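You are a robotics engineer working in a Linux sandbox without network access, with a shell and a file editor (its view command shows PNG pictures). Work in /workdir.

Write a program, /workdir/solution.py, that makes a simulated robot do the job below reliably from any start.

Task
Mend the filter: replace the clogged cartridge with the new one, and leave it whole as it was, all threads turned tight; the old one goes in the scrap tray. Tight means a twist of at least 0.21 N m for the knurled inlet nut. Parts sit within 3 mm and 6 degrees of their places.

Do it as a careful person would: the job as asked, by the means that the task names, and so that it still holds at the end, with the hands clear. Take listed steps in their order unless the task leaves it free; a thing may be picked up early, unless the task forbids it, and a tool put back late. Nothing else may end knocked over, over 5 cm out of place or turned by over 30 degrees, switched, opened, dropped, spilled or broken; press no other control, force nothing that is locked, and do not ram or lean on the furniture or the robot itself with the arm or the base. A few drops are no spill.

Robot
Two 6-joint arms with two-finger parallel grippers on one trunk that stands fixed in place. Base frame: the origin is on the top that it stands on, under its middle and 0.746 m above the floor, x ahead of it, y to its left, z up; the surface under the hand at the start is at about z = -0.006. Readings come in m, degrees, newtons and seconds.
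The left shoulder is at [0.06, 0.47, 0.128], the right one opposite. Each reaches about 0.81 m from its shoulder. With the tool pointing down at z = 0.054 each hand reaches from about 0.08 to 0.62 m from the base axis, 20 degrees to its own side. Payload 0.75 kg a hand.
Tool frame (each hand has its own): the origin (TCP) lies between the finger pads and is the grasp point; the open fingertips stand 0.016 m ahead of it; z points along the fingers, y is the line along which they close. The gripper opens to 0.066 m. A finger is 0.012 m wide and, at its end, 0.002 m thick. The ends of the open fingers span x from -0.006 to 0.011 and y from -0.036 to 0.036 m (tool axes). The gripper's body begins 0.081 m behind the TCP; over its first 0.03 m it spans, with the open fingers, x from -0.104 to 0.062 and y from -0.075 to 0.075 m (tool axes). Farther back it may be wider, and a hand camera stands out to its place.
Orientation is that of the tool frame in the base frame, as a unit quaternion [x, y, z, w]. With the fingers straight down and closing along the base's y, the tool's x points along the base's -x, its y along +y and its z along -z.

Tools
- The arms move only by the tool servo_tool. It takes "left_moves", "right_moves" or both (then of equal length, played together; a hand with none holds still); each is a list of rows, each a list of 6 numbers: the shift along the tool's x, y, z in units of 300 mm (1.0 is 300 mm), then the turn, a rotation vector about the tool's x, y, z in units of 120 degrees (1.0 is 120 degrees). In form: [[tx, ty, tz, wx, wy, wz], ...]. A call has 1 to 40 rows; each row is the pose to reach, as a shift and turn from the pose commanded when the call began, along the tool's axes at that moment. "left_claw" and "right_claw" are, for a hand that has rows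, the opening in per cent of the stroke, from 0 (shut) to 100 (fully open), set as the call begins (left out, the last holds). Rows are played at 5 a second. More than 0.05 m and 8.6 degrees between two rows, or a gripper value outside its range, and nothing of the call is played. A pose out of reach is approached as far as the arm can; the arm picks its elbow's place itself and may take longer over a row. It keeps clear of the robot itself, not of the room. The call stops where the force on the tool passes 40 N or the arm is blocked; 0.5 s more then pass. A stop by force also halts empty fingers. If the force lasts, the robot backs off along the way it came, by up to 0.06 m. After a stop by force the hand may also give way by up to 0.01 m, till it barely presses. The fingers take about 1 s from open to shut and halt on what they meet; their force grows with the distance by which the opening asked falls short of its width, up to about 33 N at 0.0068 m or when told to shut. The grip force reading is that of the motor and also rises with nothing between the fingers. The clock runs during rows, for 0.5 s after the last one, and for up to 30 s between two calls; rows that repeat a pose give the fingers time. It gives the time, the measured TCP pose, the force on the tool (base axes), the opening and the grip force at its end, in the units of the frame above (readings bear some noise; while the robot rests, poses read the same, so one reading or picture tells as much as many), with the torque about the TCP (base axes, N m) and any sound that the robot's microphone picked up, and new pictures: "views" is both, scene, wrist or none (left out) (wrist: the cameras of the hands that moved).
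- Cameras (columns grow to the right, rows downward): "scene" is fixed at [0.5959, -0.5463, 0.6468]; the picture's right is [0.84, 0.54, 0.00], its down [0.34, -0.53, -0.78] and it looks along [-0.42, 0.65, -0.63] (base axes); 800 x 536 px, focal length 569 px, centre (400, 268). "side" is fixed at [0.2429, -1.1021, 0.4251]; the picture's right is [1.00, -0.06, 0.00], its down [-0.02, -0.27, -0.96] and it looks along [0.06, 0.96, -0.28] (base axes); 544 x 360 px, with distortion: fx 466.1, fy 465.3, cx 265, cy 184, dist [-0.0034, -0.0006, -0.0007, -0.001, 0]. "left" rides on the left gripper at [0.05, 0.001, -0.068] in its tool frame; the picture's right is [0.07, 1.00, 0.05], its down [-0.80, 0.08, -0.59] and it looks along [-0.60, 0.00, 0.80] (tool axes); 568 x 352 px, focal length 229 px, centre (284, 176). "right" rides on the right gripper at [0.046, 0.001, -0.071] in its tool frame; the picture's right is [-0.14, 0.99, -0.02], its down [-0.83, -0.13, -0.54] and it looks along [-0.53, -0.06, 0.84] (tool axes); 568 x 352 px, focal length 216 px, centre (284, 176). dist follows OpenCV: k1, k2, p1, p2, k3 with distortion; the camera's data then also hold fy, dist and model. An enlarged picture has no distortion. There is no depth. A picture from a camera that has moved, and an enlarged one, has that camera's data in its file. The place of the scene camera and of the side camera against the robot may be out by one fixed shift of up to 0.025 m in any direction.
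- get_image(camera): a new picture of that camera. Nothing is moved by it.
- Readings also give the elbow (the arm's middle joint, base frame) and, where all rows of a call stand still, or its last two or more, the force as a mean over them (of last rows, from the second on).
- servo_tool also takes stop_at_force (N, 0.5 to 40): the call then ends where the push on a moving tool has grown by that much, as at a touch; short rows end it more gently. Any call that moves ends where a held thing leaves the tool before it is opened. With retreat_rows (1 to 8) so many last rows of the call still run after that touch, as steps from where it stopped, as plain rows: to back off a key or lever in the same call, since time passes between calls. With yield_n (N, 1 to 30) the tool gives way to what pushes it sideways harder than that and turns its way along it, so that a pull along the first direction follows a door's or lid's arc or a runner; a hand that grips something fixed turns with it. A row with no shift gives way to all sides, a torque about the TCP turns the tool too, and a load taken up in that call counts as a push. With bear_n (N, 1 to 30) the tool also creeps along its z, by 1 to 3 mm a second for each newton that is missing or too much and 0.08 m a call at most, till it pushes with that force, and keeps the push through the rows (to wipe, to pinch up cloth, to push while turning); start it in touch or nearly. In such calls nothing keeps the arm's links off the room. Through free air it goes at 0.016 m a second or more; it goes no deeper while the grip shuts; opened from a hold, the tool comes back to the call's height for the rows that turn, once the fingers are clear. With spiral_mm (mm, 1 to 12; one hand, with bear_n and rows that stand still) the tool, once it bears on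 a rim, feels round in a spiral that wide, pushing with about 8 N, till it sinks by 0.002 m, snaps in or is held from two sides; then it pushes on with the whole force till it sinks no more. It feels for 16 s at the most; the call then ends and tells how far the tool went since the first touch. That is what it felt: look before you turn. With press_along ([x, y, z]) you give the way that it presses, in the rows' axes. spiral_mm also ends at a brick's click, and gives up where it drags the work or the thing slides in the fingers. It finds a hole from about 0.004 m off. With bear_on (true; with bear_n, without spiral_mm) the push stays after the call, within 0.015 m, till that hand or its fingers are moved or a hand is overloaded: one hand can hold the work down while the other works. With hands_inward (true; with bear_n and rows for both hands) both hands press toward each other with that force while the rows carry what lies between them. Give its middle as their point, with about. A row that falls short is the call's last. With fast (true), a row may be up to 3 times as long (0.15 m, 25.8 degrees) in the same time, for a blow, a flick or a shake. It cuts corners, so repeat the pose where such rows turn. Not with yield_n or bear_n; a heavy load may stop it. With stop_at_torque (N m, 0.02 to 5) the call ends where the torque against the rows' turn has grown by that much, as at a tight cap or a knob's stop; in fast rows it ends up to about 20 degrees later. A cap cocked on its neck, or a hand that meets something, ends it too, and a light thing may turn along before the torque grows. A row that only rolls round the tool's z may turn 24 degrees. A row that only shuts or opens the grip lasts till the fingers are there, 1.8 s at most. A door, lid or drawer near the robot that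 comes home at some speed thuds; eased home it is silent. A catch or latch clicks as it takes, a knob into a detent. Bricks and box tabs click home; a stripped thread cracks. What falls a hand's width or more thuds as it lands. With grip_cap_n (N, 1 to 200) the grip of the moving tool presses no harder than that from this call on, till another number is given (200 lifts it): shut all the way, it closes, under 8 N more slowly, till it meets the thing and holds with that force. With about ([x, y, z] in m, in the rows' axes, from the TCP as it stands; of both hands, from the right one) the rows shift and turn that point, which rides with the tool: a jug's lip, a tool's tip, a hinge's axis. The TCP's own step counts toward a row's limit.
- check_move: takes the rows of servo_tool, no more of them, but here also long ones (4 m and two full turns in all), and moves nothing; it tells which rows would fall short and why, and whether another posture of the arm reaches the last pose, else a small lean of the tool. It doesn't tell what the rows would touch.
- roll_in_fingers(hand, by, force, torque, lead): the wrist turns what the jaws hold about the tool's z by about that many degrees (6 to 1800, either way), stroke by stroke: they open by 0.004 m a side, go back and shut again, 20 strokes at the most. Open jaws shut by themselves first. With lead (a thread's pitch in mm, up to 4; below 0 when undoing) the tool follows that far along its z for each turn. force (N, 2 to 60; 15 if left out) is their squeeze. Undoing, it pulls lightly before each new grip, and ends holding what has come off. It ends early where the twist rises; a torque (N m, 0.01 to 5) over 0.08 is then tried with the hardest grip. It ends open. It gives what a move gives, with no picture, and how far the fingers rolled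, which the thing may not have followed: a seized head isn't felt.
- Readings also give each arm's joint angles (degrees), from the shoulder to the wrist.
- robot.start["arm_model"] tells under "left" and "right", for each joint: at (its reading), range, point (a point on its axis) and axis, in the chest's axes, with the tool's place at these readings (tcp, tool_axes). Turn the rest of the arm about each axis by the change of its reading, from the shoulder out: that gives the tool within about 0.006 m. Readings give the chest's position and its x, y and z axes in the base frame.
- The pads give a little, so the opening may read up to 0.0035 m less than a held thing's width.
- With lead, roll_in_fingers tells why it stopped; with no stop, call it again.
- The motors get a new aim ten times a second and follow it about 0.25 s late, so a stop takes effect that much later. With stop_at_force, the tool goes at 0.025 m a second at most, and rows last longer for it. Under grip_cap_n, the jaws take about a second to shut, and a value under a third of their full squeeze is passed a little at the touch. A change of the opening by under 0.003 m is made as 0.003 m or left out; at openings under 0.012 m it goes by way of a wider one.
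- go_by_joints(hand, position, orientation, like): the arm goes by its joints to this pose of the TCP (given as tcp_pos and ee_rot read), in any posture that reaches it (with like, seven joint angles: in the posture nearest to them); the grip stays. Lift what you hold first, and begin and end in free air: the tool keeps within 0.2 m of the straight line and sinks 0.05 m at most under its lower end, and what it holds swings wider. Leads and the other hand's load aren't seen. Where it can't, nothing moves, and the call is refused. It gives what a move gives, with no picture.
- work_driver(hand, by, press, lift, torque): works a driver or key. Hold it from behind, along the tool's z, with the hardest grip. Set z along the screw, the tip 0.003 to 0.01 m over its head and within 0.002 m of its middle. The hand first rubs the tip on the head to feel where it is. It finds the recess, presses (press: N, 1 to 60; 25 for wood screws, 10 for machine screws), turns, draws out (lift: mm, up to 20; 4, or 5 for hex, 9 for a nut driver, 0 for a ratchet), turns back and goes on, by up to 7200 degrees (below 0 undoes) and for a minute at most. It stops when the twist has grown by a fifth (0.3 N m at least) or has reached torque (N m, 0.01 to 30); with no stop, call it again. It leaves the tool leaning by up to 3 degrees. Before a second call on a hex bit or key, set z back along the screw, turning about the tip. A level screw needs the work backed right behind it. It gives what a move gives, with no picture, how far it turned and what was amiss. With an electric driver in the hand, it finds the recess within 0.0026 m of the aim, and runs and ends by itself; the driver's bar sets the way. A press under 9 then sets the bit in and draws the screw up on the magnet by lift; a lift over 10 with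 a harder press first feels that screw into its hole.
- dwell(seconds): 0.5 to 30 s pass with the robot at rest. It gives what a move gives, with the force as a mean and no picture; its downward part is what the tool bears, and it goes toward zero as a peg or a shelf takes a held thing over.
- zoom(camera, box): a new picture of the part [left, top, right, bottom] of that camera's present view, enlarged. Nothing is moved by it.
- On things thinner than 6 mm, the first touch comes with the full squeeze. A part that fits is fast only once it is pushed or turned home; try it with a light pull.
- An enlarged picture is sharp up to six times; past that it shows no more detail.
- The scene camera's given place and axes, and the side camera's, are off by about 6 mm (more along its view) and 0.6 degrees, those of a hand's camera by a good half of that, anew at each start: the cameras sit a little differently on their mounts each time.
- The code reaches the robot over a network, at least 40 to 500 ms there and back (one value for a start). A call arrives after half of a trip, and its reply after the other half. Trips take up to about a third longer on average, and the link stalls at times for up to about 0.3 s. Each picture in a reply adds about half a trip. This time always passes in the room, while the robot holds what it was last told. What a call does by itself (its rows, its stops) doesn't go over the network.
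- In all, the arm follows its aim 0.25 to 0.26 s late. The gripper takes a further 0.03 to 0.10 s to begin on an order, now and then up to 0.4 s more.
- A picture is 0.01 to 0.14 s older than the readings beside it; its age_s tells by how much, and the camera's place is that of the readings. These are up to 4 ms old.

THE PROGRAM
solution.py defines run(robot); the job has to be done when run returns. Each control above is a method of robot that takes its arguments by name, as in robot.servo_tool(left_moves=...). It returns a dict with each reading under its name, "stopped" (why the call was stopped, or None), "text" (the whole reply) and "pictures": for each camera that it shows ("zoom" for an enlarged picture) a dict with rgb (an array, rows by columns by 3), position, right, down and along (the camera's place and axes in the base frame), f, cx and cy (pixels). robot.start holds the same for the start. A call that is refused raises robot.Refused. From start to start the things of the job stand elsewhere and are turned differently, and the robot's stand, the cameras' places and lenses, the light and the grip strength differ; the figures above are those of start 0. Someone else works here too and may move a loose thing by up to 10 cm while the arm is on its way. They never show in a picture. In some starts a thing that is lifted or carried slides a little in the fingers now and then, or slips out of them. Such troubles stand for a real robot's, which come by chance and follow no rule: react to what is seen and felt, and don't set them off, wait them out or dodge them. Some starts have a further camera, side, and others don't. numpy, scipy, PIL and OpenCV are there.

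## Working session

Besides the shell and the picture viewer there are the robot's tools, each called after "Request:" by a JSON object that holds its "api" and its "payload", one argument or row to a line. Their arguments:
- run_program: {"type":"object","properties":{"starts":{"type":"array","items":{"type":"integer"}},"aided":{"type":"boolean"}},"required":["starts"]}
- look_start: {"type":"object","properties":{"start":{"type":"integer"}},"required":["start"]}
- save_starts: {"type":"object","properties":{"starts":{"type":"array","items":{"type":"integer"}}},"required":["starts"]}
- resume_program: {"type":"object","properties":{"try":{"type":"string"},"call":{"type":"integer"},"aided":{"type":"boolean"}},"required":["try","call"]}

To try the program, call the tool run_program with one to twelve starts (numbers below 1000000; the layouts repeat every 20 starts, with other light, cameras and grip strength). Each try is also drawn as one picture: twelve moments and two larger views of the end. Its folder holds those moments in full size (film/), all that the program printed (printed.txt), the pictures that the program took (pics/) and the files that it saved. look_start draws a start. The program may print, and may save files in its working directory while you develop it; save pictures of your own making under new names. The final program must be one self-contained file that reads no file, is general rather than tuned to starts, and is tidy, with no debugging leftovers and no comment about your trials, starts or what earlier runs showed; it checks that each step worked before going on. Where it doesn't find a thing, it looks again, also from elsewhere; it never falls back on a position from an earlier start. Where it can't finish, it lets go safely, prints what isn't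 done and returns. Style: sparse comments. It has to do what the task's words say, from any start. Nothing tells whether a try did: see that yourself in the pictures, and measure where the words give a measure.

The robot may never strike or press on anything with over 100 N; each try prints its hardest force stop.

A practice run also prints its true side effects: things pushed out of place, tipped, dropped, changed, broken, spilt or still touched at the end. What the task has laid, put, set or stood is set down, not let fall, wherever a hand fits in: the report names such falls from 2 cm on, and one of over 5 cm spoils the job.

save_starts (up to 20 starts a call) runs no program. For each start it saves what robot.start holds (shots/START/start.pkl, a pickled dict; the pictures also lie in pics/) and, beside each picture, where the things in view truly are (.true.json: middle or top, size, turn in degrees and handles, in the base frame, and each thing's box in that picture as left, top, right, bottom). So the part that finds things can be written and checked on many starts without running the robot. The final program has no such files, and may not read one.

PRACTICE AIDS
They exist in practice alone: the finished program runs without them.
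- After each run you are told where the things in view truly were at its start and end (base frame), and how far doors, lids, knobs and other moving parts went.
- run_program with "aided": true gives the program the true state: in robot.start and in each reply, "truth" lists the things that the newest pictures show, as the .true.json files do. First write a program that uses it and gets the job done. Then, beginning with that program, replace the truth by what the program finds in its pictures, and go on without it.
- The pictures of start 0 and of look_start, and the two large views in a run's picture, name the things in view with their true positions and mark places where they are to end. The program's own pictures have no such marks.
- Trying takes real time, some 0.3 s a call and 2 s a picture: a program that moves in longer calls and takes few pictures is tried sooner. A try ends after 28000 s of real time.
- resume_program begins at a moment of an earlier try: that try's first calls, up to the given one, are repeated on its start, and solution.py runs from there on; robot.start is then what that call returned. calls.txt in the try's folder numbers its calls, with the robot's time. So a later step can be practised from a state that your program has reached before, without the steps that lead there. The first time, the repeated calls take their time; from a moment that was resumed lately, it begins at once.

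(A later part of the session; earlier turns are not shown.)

View /workdir/pics/m0.png

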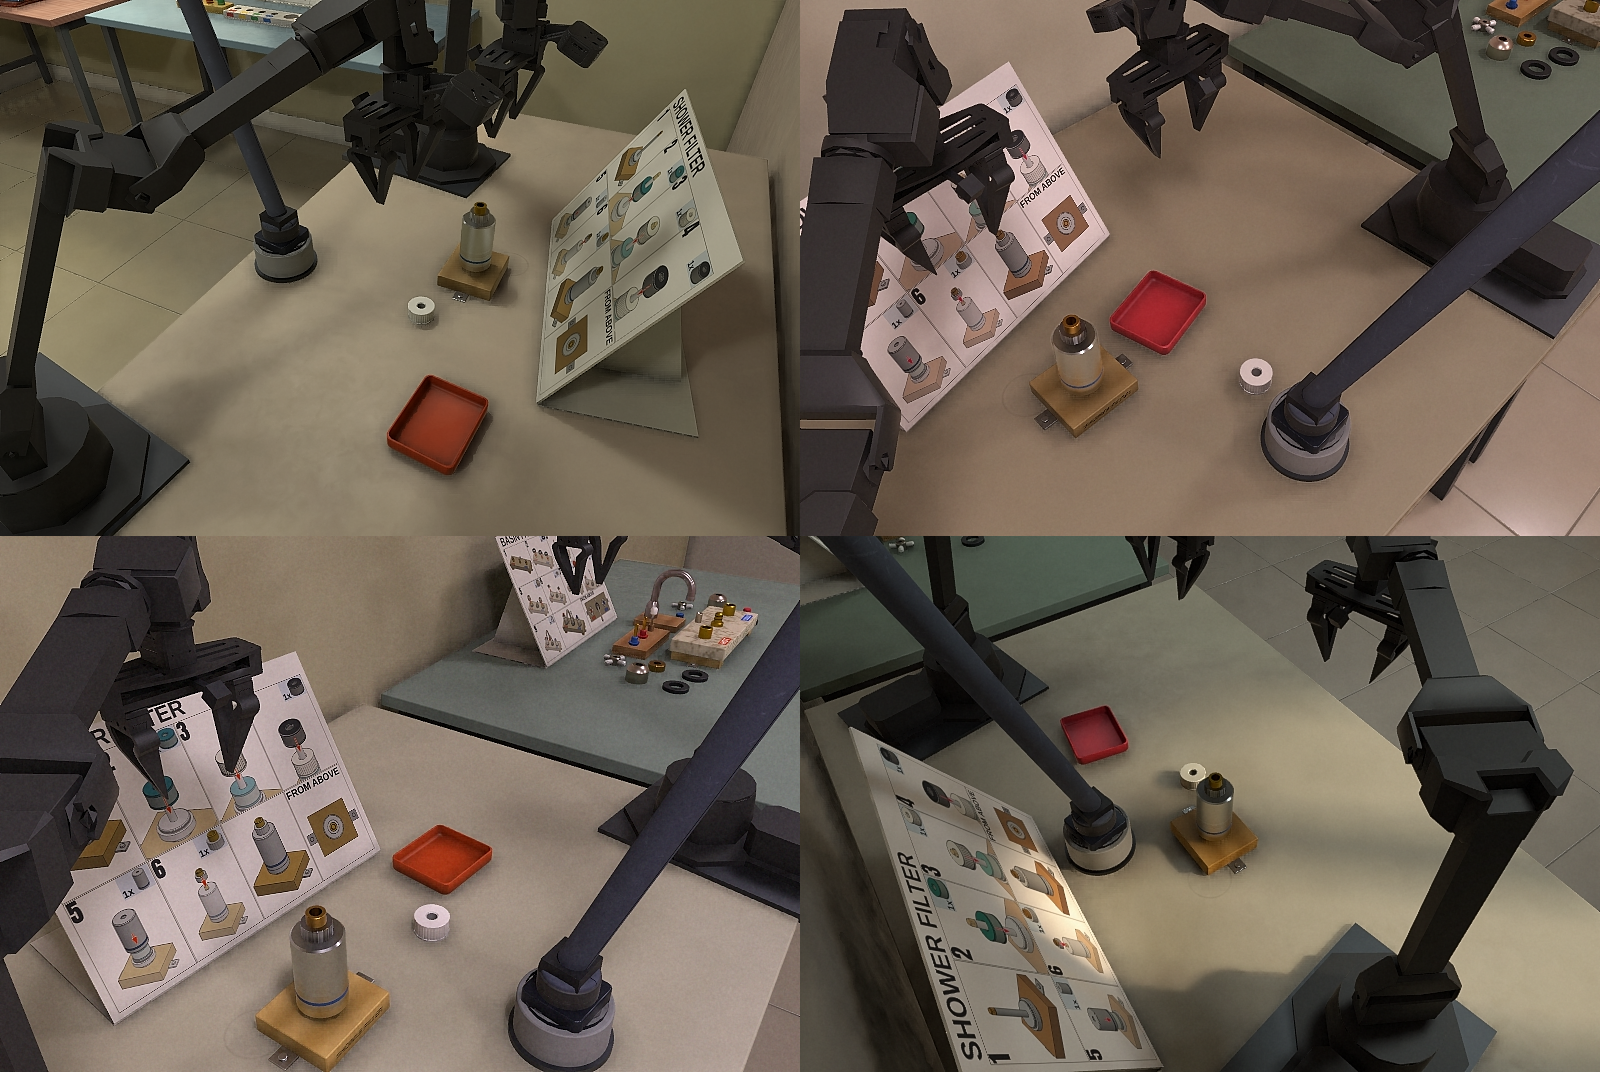

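View /workdir/pics/m4.png

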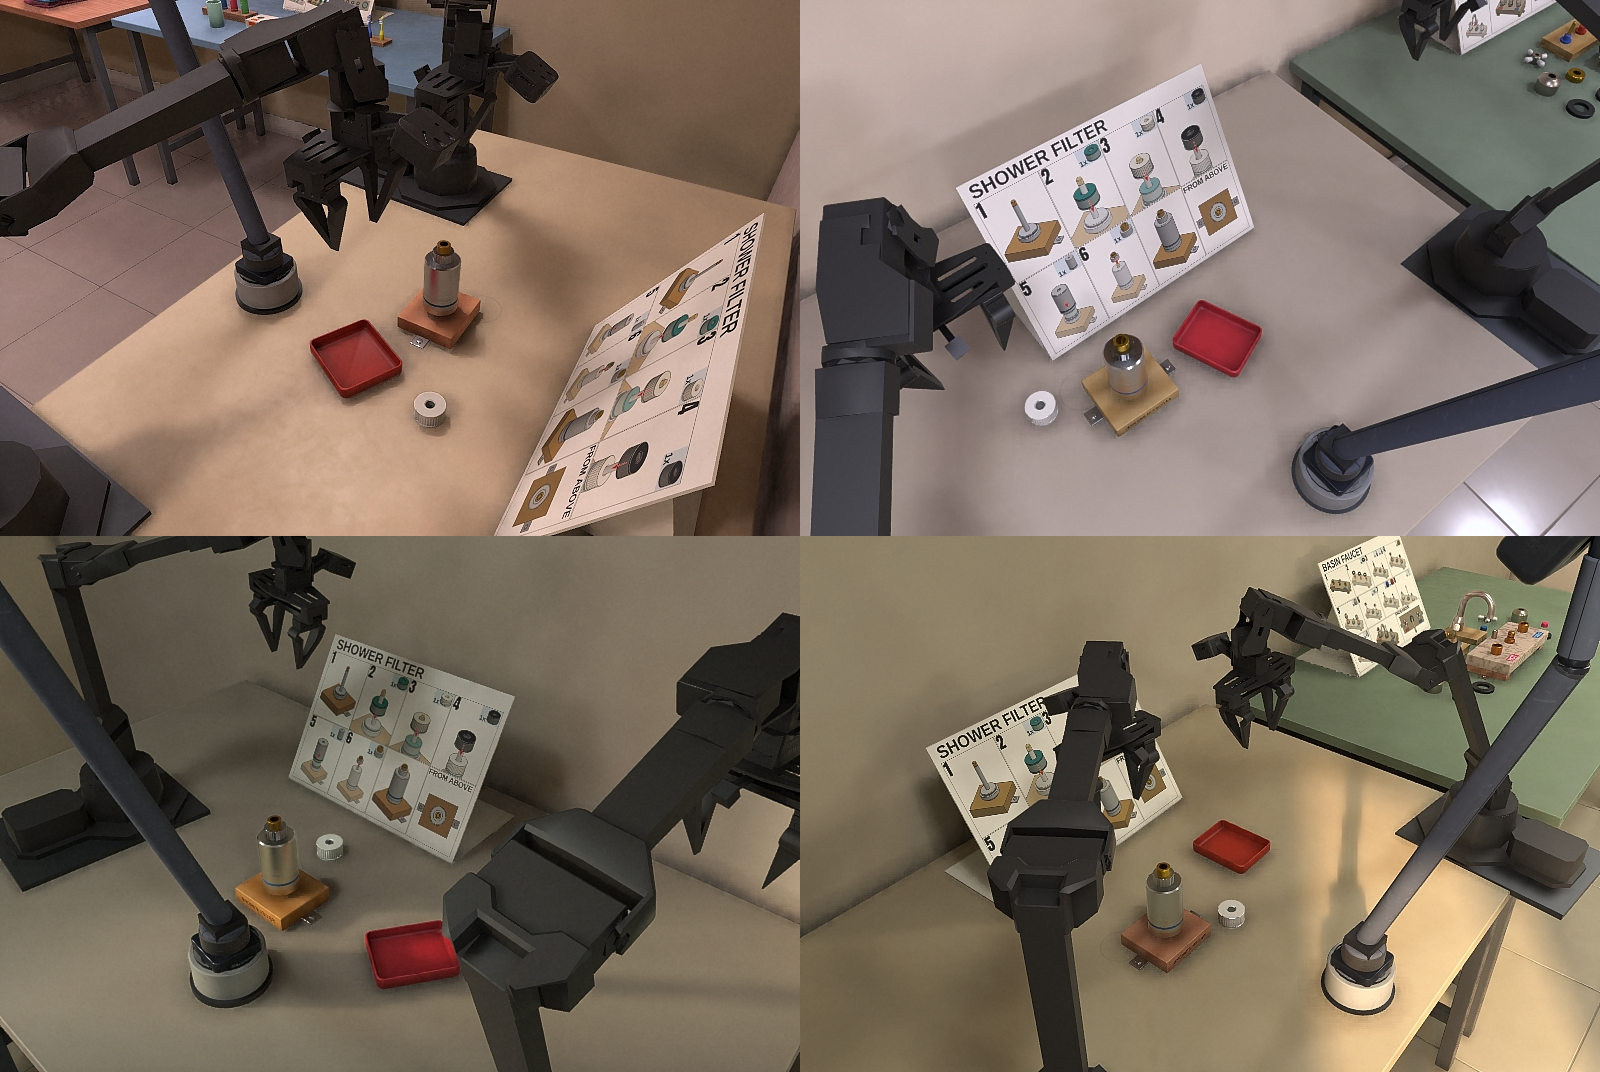

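View /workdir/pics/m8.png

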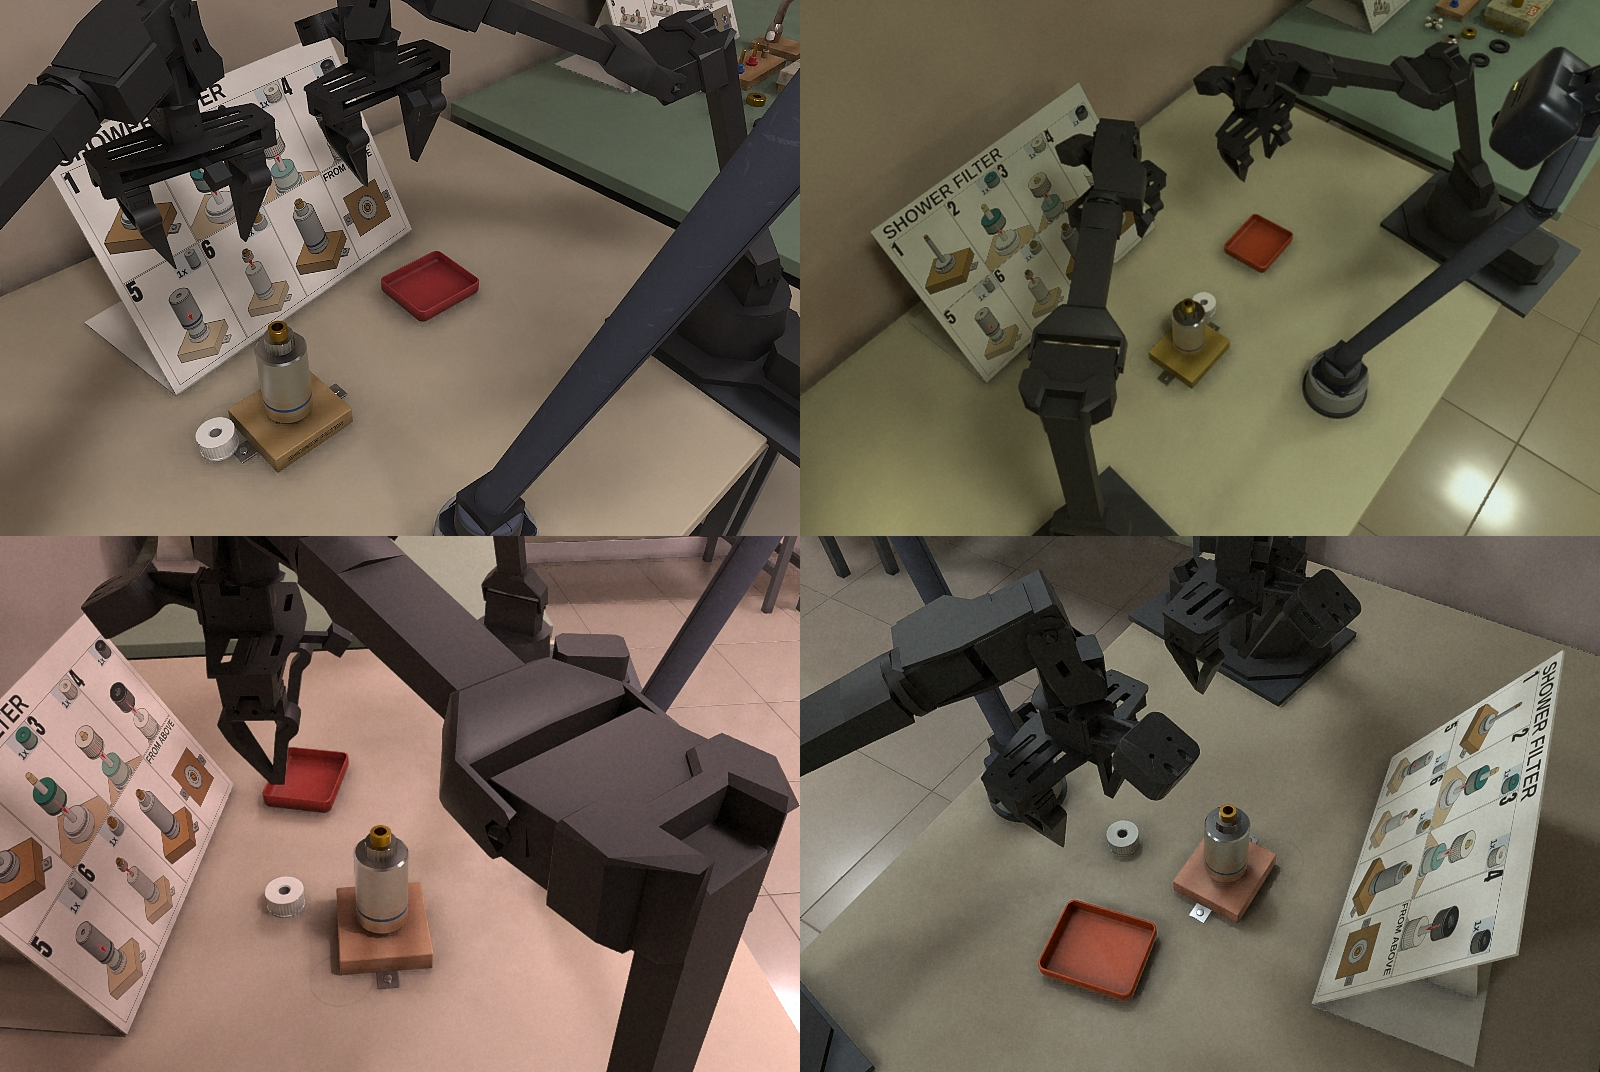

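View /workdir/pics/m12.png

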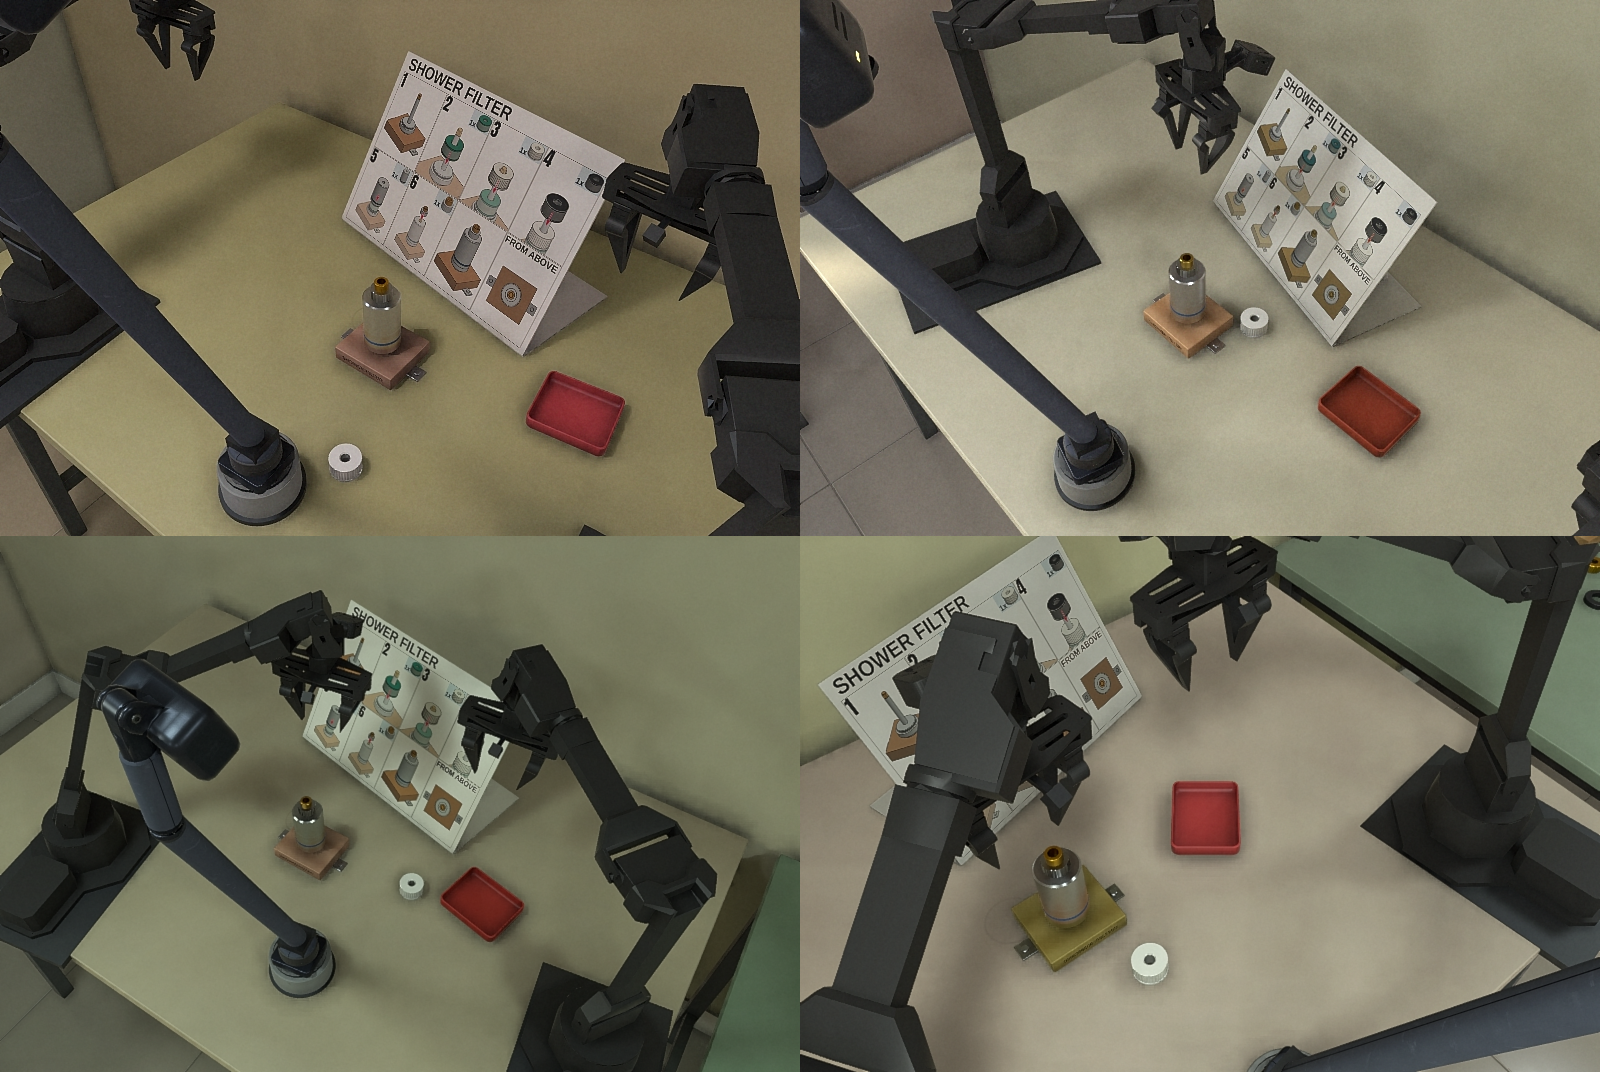

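View /workdir/pics/m16.png

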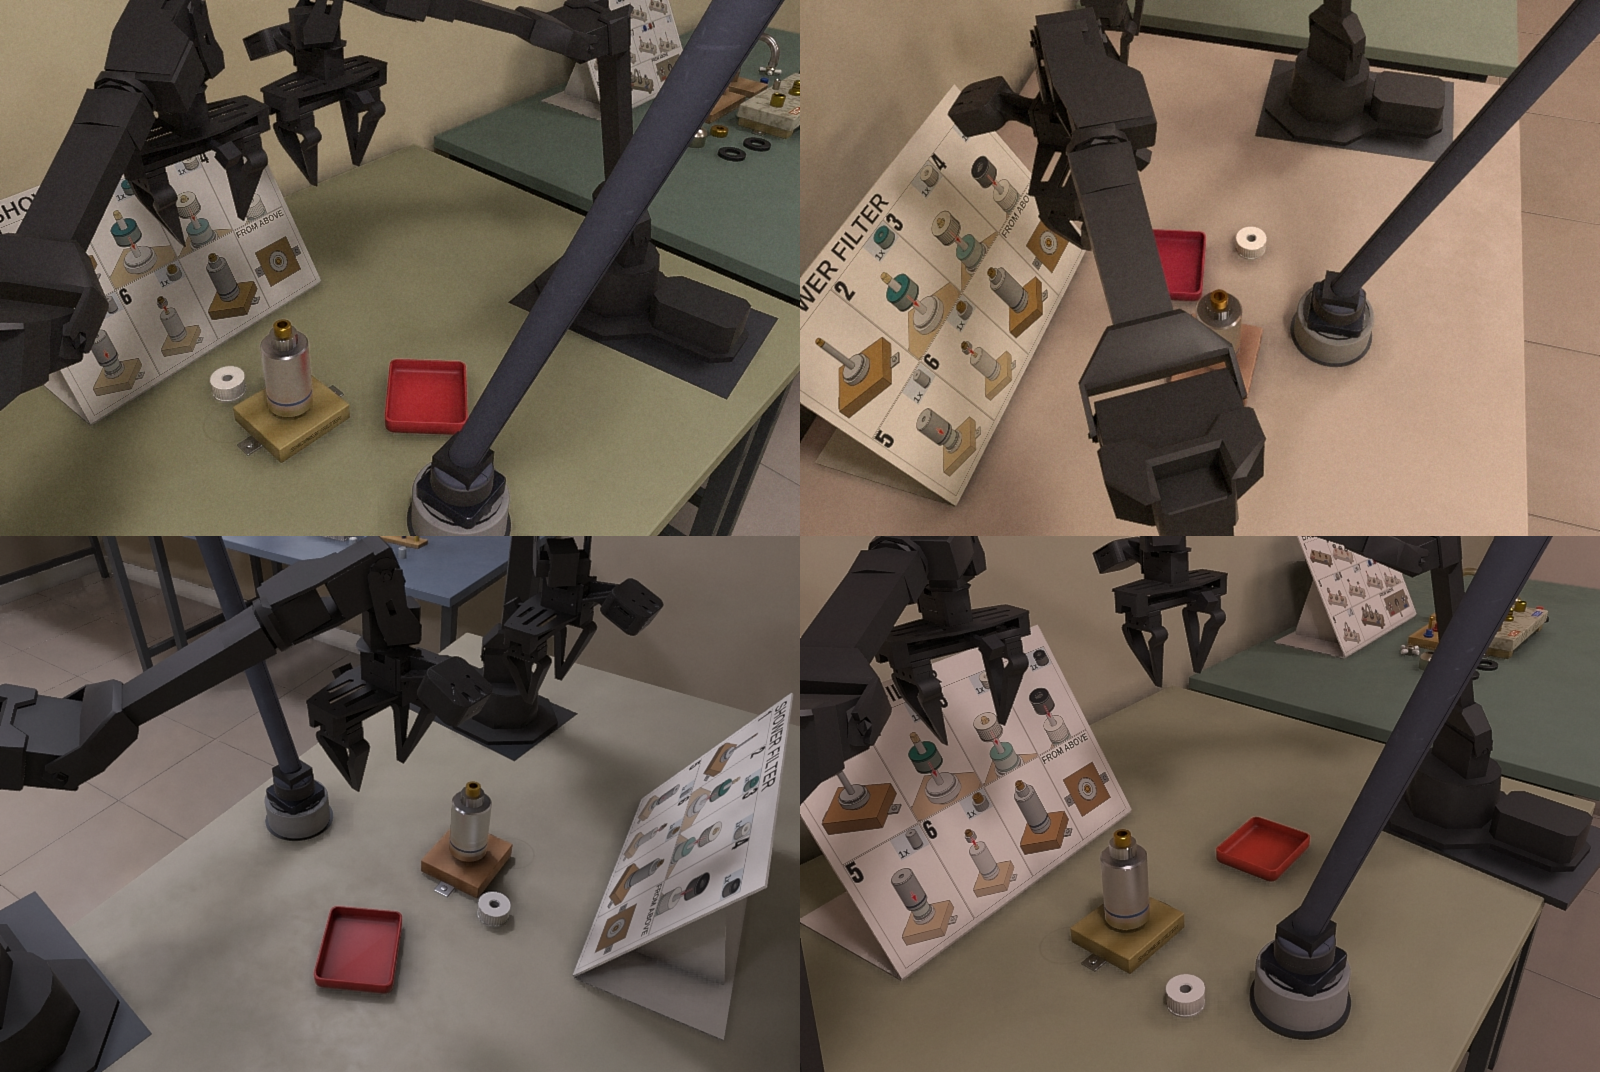

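```bash
cd /workdir && cat > solution.py <<'EOF'
import numpy as np
def run(robot):
    t={x['name']:x for x in robot.start['truth']} if isinstance(robot.start['truth'],list) else robot.start['truth']
    print(robot.start['truth'])
    for box in ([150,50,470,370],[160,160,340,290],[280,320,380,440],[215,380,270,435],[305,325,345,370]):
        r=robot.zoom(camera='scene',box=box)
        print(r['text']); print({k:(v if k!='rgb' else v.shape) for k,v in r['pictures']['zoom'].items()})
    r=robot.zoom(camera='left',box=[184,76,384,276])
    print({k:(v if k!='rgb' else v.shape) for k,v in r['pictures']['zoom'].items()})
    r=robot.get_image(camera='left')
    print(r['text'])
EOF
```

```text
(no output)
```

Request:
{"api": "run_program", "payload": {
  "starts": [5],
  "aided": true
}}

```text
start 5: the program ran to its end; ended at 2 s after 7 calls; force stops 0; side effects: none; picture: runs/002_start5/film.png
truly, at the start (base frame, m): new cartridge middle [0.34, 0.252, 0.012], turned 150.0 degrees; filter shell middle [0.281, 0.135, 0.084], turned -94.0 degrees; knurled inlet nut middle [0.281, 0.135, 0.141], turned -31.0 degrees; scrap top [0.26, -0.021, 0.004], turned -160.0 degrees
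truly, at the end (base frame, m): new cartridge middle [0.34, 0.252, 0.012], turned 150.0 degrees; filter shell middle [0.281, 0.135, 0.084], turned -94.0 degrees; knurled inlet nut middle [0.281, 0.135, 0.141], turned -31.0 degrees; scrap top [0.26, -0.021, 0.004], turned -160.0 degrees
[{'name': 'new cartridge', 'centre': [0.34, 0.252, 0.012], 'size': [0.044, 0.044, 0.024], 'yaw': 150.0, 'tilt': 0, 'foot_top_z': [0.0, 0.024]}, {'name': 'filter shell', 'centre': [0.281, 0.135, 0.084], 'size': [0.056, 0.056, 0.083], 'yaw': -94.0, 'tilt': 0, 'foot_top_z': [0.043, 0.125]}, {'name': 'knurled inlet nut', 'centre': [0.281, 0.135, 0.141], 'size': [0.033, 0.033, 0.027], 'yaw': -31.0, 'tilt': 0, 'foot_top_z': [0.127, 0.154]}, {'name': 'scrap', 'top': [0.26, -0.021, 0.004], 'size': [0.111, 0.088], 'yaw': -160.0}]
1.67 times; it has an f, cx and cy of its own
{'position': array([-0.1118,  0.3383,  0.8949]), 'right': array([-0.6534, -0.757 ,  0.    ]), 'down': array([-0.6047,  0.5219, -0.6016]), 'along': array([ 0.4554, -0.393 , -0.7988]), 'f': 1074.8, 'cx': 550.8, 'cy': 365.1, 'age_s': 0.098, 'rgb': (536, 800, 3)}
4.12 times; it has an f, cx and cy of its own
{'position': array([-0.1118,  0.3383,  0.8949]), 'right': array([-0.6534, -0.757 ,  0.    ]), 'down': array([-0.6047,  0.5219, -0.6016]), 'along': array([ 0.4554, -0.393 , -0.7988]), 'f': 2645.6, 'cx': 1018.5, 'cy': 445.3, 'age_s': 0.095, 'rgb': (536, 800, 3)}
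4.47 times; it has an f, cx and cy of its own
{'position': array([-0.1118,  0.3383,  0.8949]), 'right': array([-0.6534, -0.757 ,  0.    ]), 'down': array([-0.6047,  0.5219, -0.6016]), 'along': array([ 0.4554, -0.393 , -0.7988]), 'f': 2866.1, 'cx': 712.7, 'cy': -232.3, 'age_s': 0.102, 'rgb': (536, 800, 3)}
9.74 times; it has an f, cx and cy of its own
{'position': array([-0.1118,  0.3383,  0.8949]), 'right': array([-0.6534, -0.757 ,  0.    ]), 'down': array([-0.6047,  0.5219, -0.6016]), 'along': array([ 0.4554, -0.393 , -0.7988]), 'f': 6253.3, 'cx': 1934.9, 'cy': -1091.5, 'age_s': 0.112, 'rgb': (536, 800, 3)}
11.91 times; it has an f, cx and cy of its own
{'position': array([-0.1118,  0.3383,  0.8949]), 'right': array([-0.6534, -0.757 ,  0.    ]), 'down': array([-0.6047,  0.5219, -0.6016]), 'along': array([ 0.4554, -0.393 , -0.7988]), 'f': 7643.0, 'cx': 1293.3, 'cy': -678.9, 'age_s': 0.099, 'rgb': (536, 800, 3)}
{'position': array([0.229 , 0.3052, 0.3963]), 'right': array([-0.0019,  0.9949,  0.1008]), 'down': array([ 0.8398, -0.0531,  0.5404]), 'along': array([ 0.543 ,  0.0857, -0.8354]), 'f': 392.3, 'cx': 284.0, 'cy': 176.0, 'age_s': 0.098, 'rgb': (352, 568, 3)}
taken
```

```bash
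cd /workdir && ls -R runs/002_start5 | head -50; cat runs/002_start5/calls.txt; python3 -c "
from PIL import Image
import glob
fs=sorted(glob.glob('runs/002_start5/pics/*zoom*.png'));print(fs)
W=Image.new('RGB',(1600,1072))
for j,f in enumerate([fs[0],fs[2],fs[3],fs[4]]):
    W.paste(Image.open(f),(800*(j%2),536*(j//2)))
W.save('pics/a.png')
"
```

```text
runs/002_start5:
calls.txt
film
film.png
pics
printed.txt
solution.py

runs/002_start5/film:
00_0s.png
01_0s.png
02_0s.png
03_0s.png
04_0s.png
05_0s.png
06_2s.png
07_2s.png
08_2s.png
09_2s.png
10_2s.png
11_2s.png

runs/002_start5/pics:
000_left.json
000_left.png
000_right.json
000_right.png
000_scene.json
000_scene.png
000_side.json
000_side.png
001_zoom.json
001_zoom.png
002_zoom.json
002_zoom.png
003_zoom.json
003_zoom.png
004_zoom.json
004_zoom.png
005_zoom.json
005_zoom.png
006_zoom.json
006_zoom.png
007_left.json
007_left.png
1 0.1 s zoom
2 0.5 s zoom
3 0.8 s zoom
4 1.1 s zoom
5 1.4 s zoom
6 1.8 s zoom
7 2.1 s get_image
['runs/002_start5/pics/001_zoom.png', 'runs/002_start5/pics/002_zoom.png', 'runs/002_start5/pics/003_zoom.png', 'runs/002_start5/pics/004_zoom.png', 'runs/002_start5/pics/005_zoom.png', 'runs/002_start5/pics/006_zoom.png']
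```

View /workdir/pics/a.png

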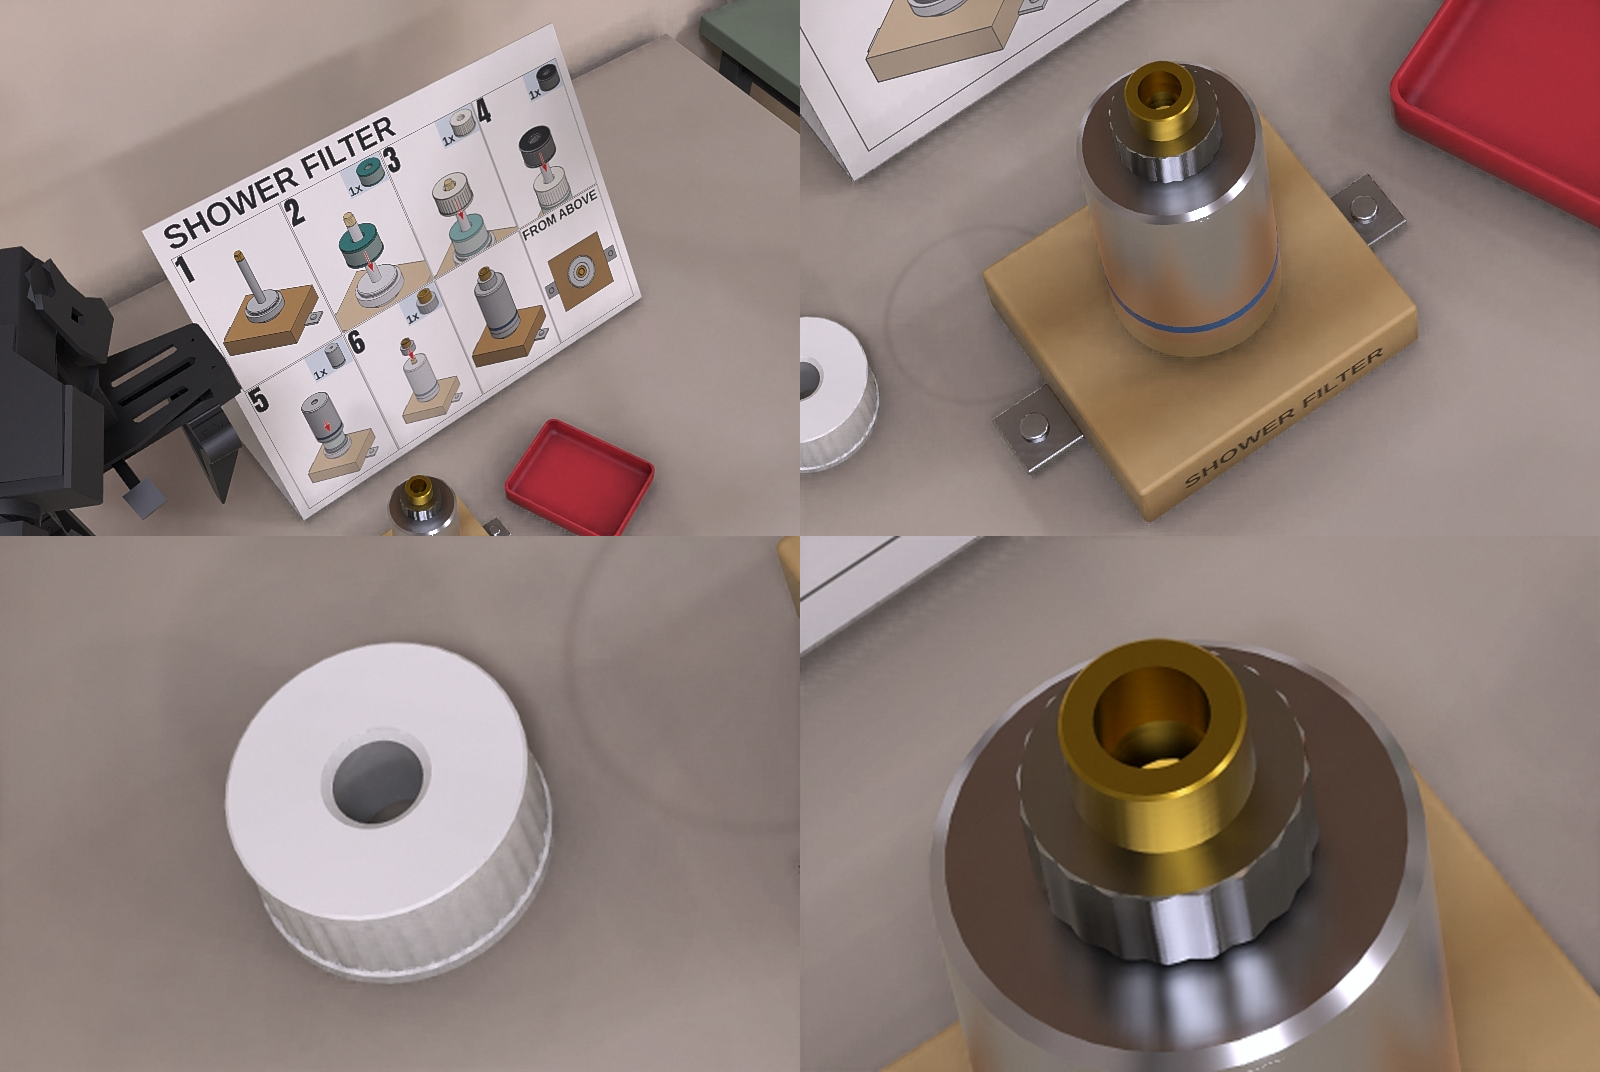

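```bash
cd /workdir && mkdir -p dev && cat > dev/e0.py <<'EOF'
import pickle,json,numpy as np
np.set_printoptions(precision=3,suppress=True,linewidth=200)
from scipy.spatial.transform import Rotation as Ro
def proj(c,p):
    d=np.array(p)-c['position']; z=d@c['along']
    return np.array([c['cx']+c['f']*(d@c['right'])/z,c['cy']+c['f']*(d@c['down'])/z])
for i in range(20):
    s=pickle.load(open(f'shots/{i}/start.pkl','rb'))
    out=f'{i} '
    for cam in ['scene','left','right']:
        c=s['pictures'][cam]
        t=json.load(open(f'shots/{i}/pics/000_{cam}.true.json'))
        h,w=c['rgb'].shape[:2]
        for th in t['things']:
            if th['name'] in('new cartridge','knurled inlet nut') and 'box' in th:
                b=th['box']
                if b[0]>0 and b[1]>0 and b[2]<w and b[3]<h:
                    e=np.array([(b[0]+b[2])/2,(b[1]+b[3])/2])-proj(c,th['centre'])
                    out+=f" {cam[:2]}{np.degrees(e/c['f']).round(1)}"
    print(out)
for i in range(20):
    s=pickle.load(open(f'shots/{i}/start.pkl','rb'))
    P=s['pictures']
    print(i,'L',s['left_tcp_pos'],'R',s['right_tcp_pos'],'scene',P['scene']['position'],P['scene']['f'],'dist' in P['scene'],'side',P['side']['position'] if 'side' in P else None,[('dist' in P[k],P[k]['f'],P[k]['rgb'].shape[:2]) for k in('left','right')], s['chest position'])
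EOF
python3 dev/e0.py
```

```text
0  sc[ 0.1 -1.2] sc[ 0.1 -1.2] le[-1.1 -0.4] ri[ 1.2 -2.9] ri[ 3.1 -3.3]
1  sc[-0.3 -0.7] sc[-0.2 -0.8] le[-1.3  1.4]
2  sc[ 0.1 -1. ] sc[-0.  -0.9]
3  sc[-0.2 -1.5] sc[-0.2 -1.6] le[0.4 2.5]
4  sc[ 0.4 -0.3] sc[ 0.4 -0.3] le[-1.4  1.4] le[-2.2  2.4] ri[-0.7 -2.7] ri[ 0.3 -4. ]
5  sc[-0.2 -0.4] sc[-0.1 -0.2] le[4.6 2.3] le[9.2 3.3]
6  sc[-0.1  0.1] sc[-0.1  0.2] le[-7.3 -3.6]
7  sc[0.8 0.5] sc[0.8 0.5] ri[1.6 1.5]
8  sc[ 0.2 -0.4] sc[ 0.1 -0.3] le[-0.6  0.3] le[-0.5 -0.9] ri[6.4 3.1] ri[3.6 1.7]
9  sc[-0.4 -0.7] sc[-0.5 -0.5] le[-2.9 -4.1] ri[ 0.1 -1.9]
10  sc[ 0.3 -1.3] sc[ 0.3 -1.4] le[-0.6 -1.3] ri[-2.4 -0.7] ri[-3.9 -0.3]
11  sc[ 0.3 -0.7] sc[ 0.3 -0.5] le[1.4 2.7] ri[-0.9  0. ]
12  sc[-0.9  0.4] sc[-0.7  0.3]
13  sc[ 0.2 -0.7] sc[ 0.1 -0.6] le[1.1 1. ] le[2.3 1.9]
14  sc[-0.5 -0.2] sc[-0.6 -0.2] le[-1.1 -2.9] le[-0.4 -1.7]
15  sc[0. 0.] sc[-0.1 -0.1] le[-2.5 -3.7] ri[-0.2 -3.2]
16  sc[-0.6 -0.2] sc[-0.6 -0.1] le[3.1 1.6] le[2.2 4.2] ri[-1.  -1.1] ri[-2.3 -1.5]
17  sc[ 1.2 -0.1] sc[ 1.4 -0.1]
18  sc[ 1.4 -0.6] sc[ 1.3 -0.6] le[-3.6 -3.1] le[-3.  -5.4] ri[ 0.5 -0.9] ri[ 0.7 -0.9]
19  sc[-0.4 -0.8] sc[-0.5 -0.9] ri[-6.2  5. ]
0 L [0.3153, 0.1596, 0.287] R [0.2812, -0.0655, 0.2862] scene [ 0.596 -0.546  0.647] 568.8 False side [ 0.243 -1.102  0.425] [(False, 229.3, (352, 568)), (False, 216.1, (352, 568))] [-0.0, 0.0, 0.128]
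1 L [0.2728, 0.2252, 0.3355] R [0.2809, -0.0644, 0.2896] scene [-0.202  0.418  0.827] 736.3 False side [ 0.006 -0.146  0.934] [(False, 203.4, (352, 568)), (False, 247.9, (352, 568))] [0.0, 0.0001, 0.1281]
2 L [0.2871, 0.207, 0.2943] R [0.3006, -0.4697, 0.3247] scene [-0.248  0.512  0.628] 736.3 False side [-0.066 -0.031  1.05 ] [(False, 213.1, (352, 568)), (False, 240.3, (352, 568))] [0.0, 0.0001, 0.1279]
3 L [0.2669, 0.1106, 0.2885] R [0.3001, -0.1864, 0.2891] scene [-0.263 -0.475  0.777] 594.5 False side [ 0.327 -0.238  1.015] [(False, 202.5, (352, 568)), (False, 210.9, (352, 568))] [-0.0, -0.0001, 0.1279]
4 L [0.2642, 0.1153, 0.2873] R [0.2709, -0.0999, 0.2864] scene [ 0.612 -0.498  0.648] 587.9 False side [-0.103  0.076  1.292] [(False, 227.0, (352, 568)), (False, 230.5, (352, 568))] [0.0, 0.0, 0.128]
5 L [0.2806, 0.3101, 0.3231] R [0.3007, -0.4693, 0.3248] scene [-0.112  0.338  0.895] 641.7 False side [ 0.039 -0.236  1.04 ] [(False, 222.9, (352, 568)), (False, 227.6, (352, 568))] [0.0001, 0.0001, 0.1279]
6 L [0.2708, 0.2277, 0.3128] R [0.3008, -0.4696, 0.3251] scene [-0.285 -0.686  0.756] 736.3 False side [-0.166  0.045  1.053] [(False, 226.0, (352, 568)), (False, 206.6, (352, 568))] [-0.0, 0.0001, 0.1279]
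7 L [0.2937, 0.1975, 0.2976] R [0.2803, -0.0711, 0.2972] scene [-0.377  0.69   0.875] 736.3 False side [ 0.034 -0.074  0.958] [(False, 242.8, (352, 568)), (False, 226.9, (352, 568))] [-0.0, 0.0, 0.1281]
8 L [0.2606, 0.1248, 0.2955] R [0.2766, -0.0814, 0.2951] scene [-0.267  0.285  0.686] 736.3 False side [ 0.081 -0.269  0.939] [(False, 211.8, (352, 568)), (False, 214.3, (352, 568))] [-0.0001, 0.0001, 0.128]
9 L [0.3011, 0.1854, 0.291] R [0.2773, -0.0807, 0.2907] scene [-0.272  0.603  1.12 ] 736.3 False side [0.317 0.028 1.031] [(False, 223.8, (352, 568)), (False, 226.0, (352, 568))] [-0.0001, -0.0002, 0.1278]
10 L [0.2957, 0.1938, 0.2911] R [0.2782, -0.077, 0.2899] scene [0.17  0.645 0.623] 736.3 False side [0.062 0.04  0.969] [(False, 199.0, (352, 568)), (False, 197.5, (352, 568))] [0.0, -0.0, 0.1281]
11 L [0.2695, 0.104, 0.3082] R [0.2704, -0.0988, 0.2837] scene [ 0.591 -0.31   0.789] 712.1 False side [ 0.208 -0.721  0.372] [(False, 240.7, (352, 568)), (False, 245.5, (352, 568))] [0.0001, -0.0001, 0.1279]
12 L [0.3963, 0.4699, 0.2847] R [0.3081, -0.3423, 0.2897] scene [-0.354 -0.417  0.832] 736.3 False side [-0.122  0.232  1.101] [(False, 226.0, (352, 568)), (False, 201.5, (352, 568))] [0.0001, 0.0002, 0.128]
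13 L [0.2782, 0.2187, 0.2947] R [0.3002, -0.4694, 0.3245] scene [-0.1   -0.491  0.925] 736.3 False side [ 0.357 -0.072  1.12 ] [(False, 209.3, (352, 568)), (False, 232.4, (352, 568))] [-0.0001, 0.0, 0.128]
14 L [0.2775, 0.0794, 0.2918] R [0.2834, -0.2122, 0.293] scene [-0.46  -0.36   1.127] 736.3 False side [0.044 0.021 1.014] [(False, 196.4, (352, 568)), (False, 220.4, (352, 568))] [0.0001, -0.0001, 0.128]
15 L [0.281, 0.0647, 0.2958] R [0.2985, -0.1887, 0.3234] scene [-0.11   0.238  0.839] 736.3 False side [-0.139 -1.328  1.068] [(False, 225.6, (352, 568)), (False, 245.9, (352, 568))] [0.0001, 0.0, 0.1279]
16 L [0.2815, 0.0642, 0.2944] R [0.267, -0.1097, 0.2946] scene [-0.263  0.429  0.663] 736.3 False side [-0.062 -0.221  0.925] [(False, 232.3, (352, 568)), (False, 225.5, (352, 568))] [-0.0002, 0.0001, 0.1279]
17 L [0.2631, 0.1192, 0.2993] R [0.311, -0.1663, 0.299] scene [0.04  0.558 0.839] 736.3 False side [ 0.081 -0.02   1.016] [(False, 245.1, (352, 568)), (False, 204.1, (352, 568))] [0.0001, -0.0, 0.128]
18 L [0.3052, 0.1782, 0.2975] R [0.2768, -0.0819, 0.2962] scene [ 0.646 -0.425  0.699] 627.7 False side [-0.148 -0.575  0.523] [(False, 204.4, (352, 568)), (False, 202.7, (352, 568))] [-0.0001, 0.0, 0.1279]
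19 L [0.3171, 0.1558, 0.2878] R [0.2729, -0.0924, 0.2876] scene [-0.311  0.509  0.608] 736.3 False side [-0.222 -0.212  1.298] [(False, 220.5, (352, 568)), (False, 204.8, (352, 568))] [0.0001, -0.0, 0.1278]
```

```bash
cd /workdir && cat > dev/lib0.py <<'EOF'
import numpy as np, pickle, time
from scipy.spatial.transform import Rotation as Ro
np.set_printoptions(precision=4,suppress=True,linewidth=200)
DOWN=np.diag([-1.,1,-1])
def down(yaw=0,tx=0,ty=0):
    return Ro.from_rotvec(np.radians([tx,ty,0])).as_matrix()@Ro.from_euler('z',yaw,degrees=True).as_matrix()@DOWN
LOG=[]
def save():
    pickle.dump(LOG,open('log.pkl','wb'))
class Arm:
    def __init__(s,robot,side):
        s.r=robot; s.side=side; s.last=robot.start
        s.p=np.array(s.get('tcp_pos'))+[0,0,.003]; s.R=DOWN.copy()
    def get(s,k): return s.last[f'{s.side}_{k}']
    def meas(s): return np.array(s.get('tcp_pos')),Ro.from_quat(s.get('ee_rot')).as_matrix()
    def log(s,tag,r):
        LOG.append(dict(tag=tag,side=s.side,cp=s.p.copy(),cR=s.R.copy(),r=r))
    def move(s,p=None,R=None,step=.03,ang=8,claw=None,hold=0,tag='',**kw):
        p=s.p if p is None else np.array(p,float); R=s.R if R is None else R
        d=s.R.T@(p-s.p); w=Ro.from_matrix(s.R.T@R).as_rotvec(degrees=True)
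        n=int(max(1,np.ceil(np.linalg.norm(d)/step),np.ceil(np.linalg.norm(w)/ang)))
        rows=[list(np.r_[d*k/n/.3,w*k/n/120]) for k in range(1,n+1)]
        rows+=[rows[-1]]*hold
        a={f'{s.side}_moves':[[float(x) for x in r] for r in rows]}
        if claw is not None: a[f'{s.side}_claw']=claw
        s.last=s.r.servo_tool(**a,**kw); s.p=p; s.R=R
        s.log(tag,s.last)
        return s.last
    def show(s,t=''):
        p,R=s.meas()
        print(t,f"t={s.last['clock']:.1f}",'p',p,'err mm',((p-s.p)*1e3).round(1),'deg',Ro.from_matrix(R@s.R.T).as_rotvec(degrees=True).round(1),'F',s.get('contact_force'),'T',s.get('ft_torque'),'w',s.get('gripper_width'),s.get('grip_force'),s.last['stopped'] or '')
EOF
cat > dev/x1.py <<'EOF'
def run(robot):
    a=Arm(robot,'left')
    rng=np.random.default_rng(0)
    poses=[]
    for z in (.3,.26,.22,.26,.3): poses.append(([.26,.13,z],0,0,0))
    for y in (.07,.01,.07,.13,.19,.25,.19,.13): poses.append(([.26,y,.27],0,0,0))
    for x in (.22,.18,.22,.26,.3,.26): poses.append(([x,.13,.27],0,0,0))
    for w in (-20,-40,-60,-40,-20,0,20,40,20,0): poses.append(([.26,.13,.27],w,0,0))
    for i in range(22):
        poses.append(([rng.uniform(.18,.3),rng.uniform(-.05,.3),rng.uniform(.2,.3)],rng.uniform(-45,30),rng.uniform(-20,15),rng.uniform(-20,15)))
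    for i,(p,w,tx,ty) in enumerate(poses):
        r=a.move(p,down(w,tx,ty),hold=2,views='wrist')
        if i==0: print(r['text'],r.keys())
        a.show(i)
    save()
EOF
cat dev/lib0.py dev/x1.py > solution.py
```

```text
(no output)
```

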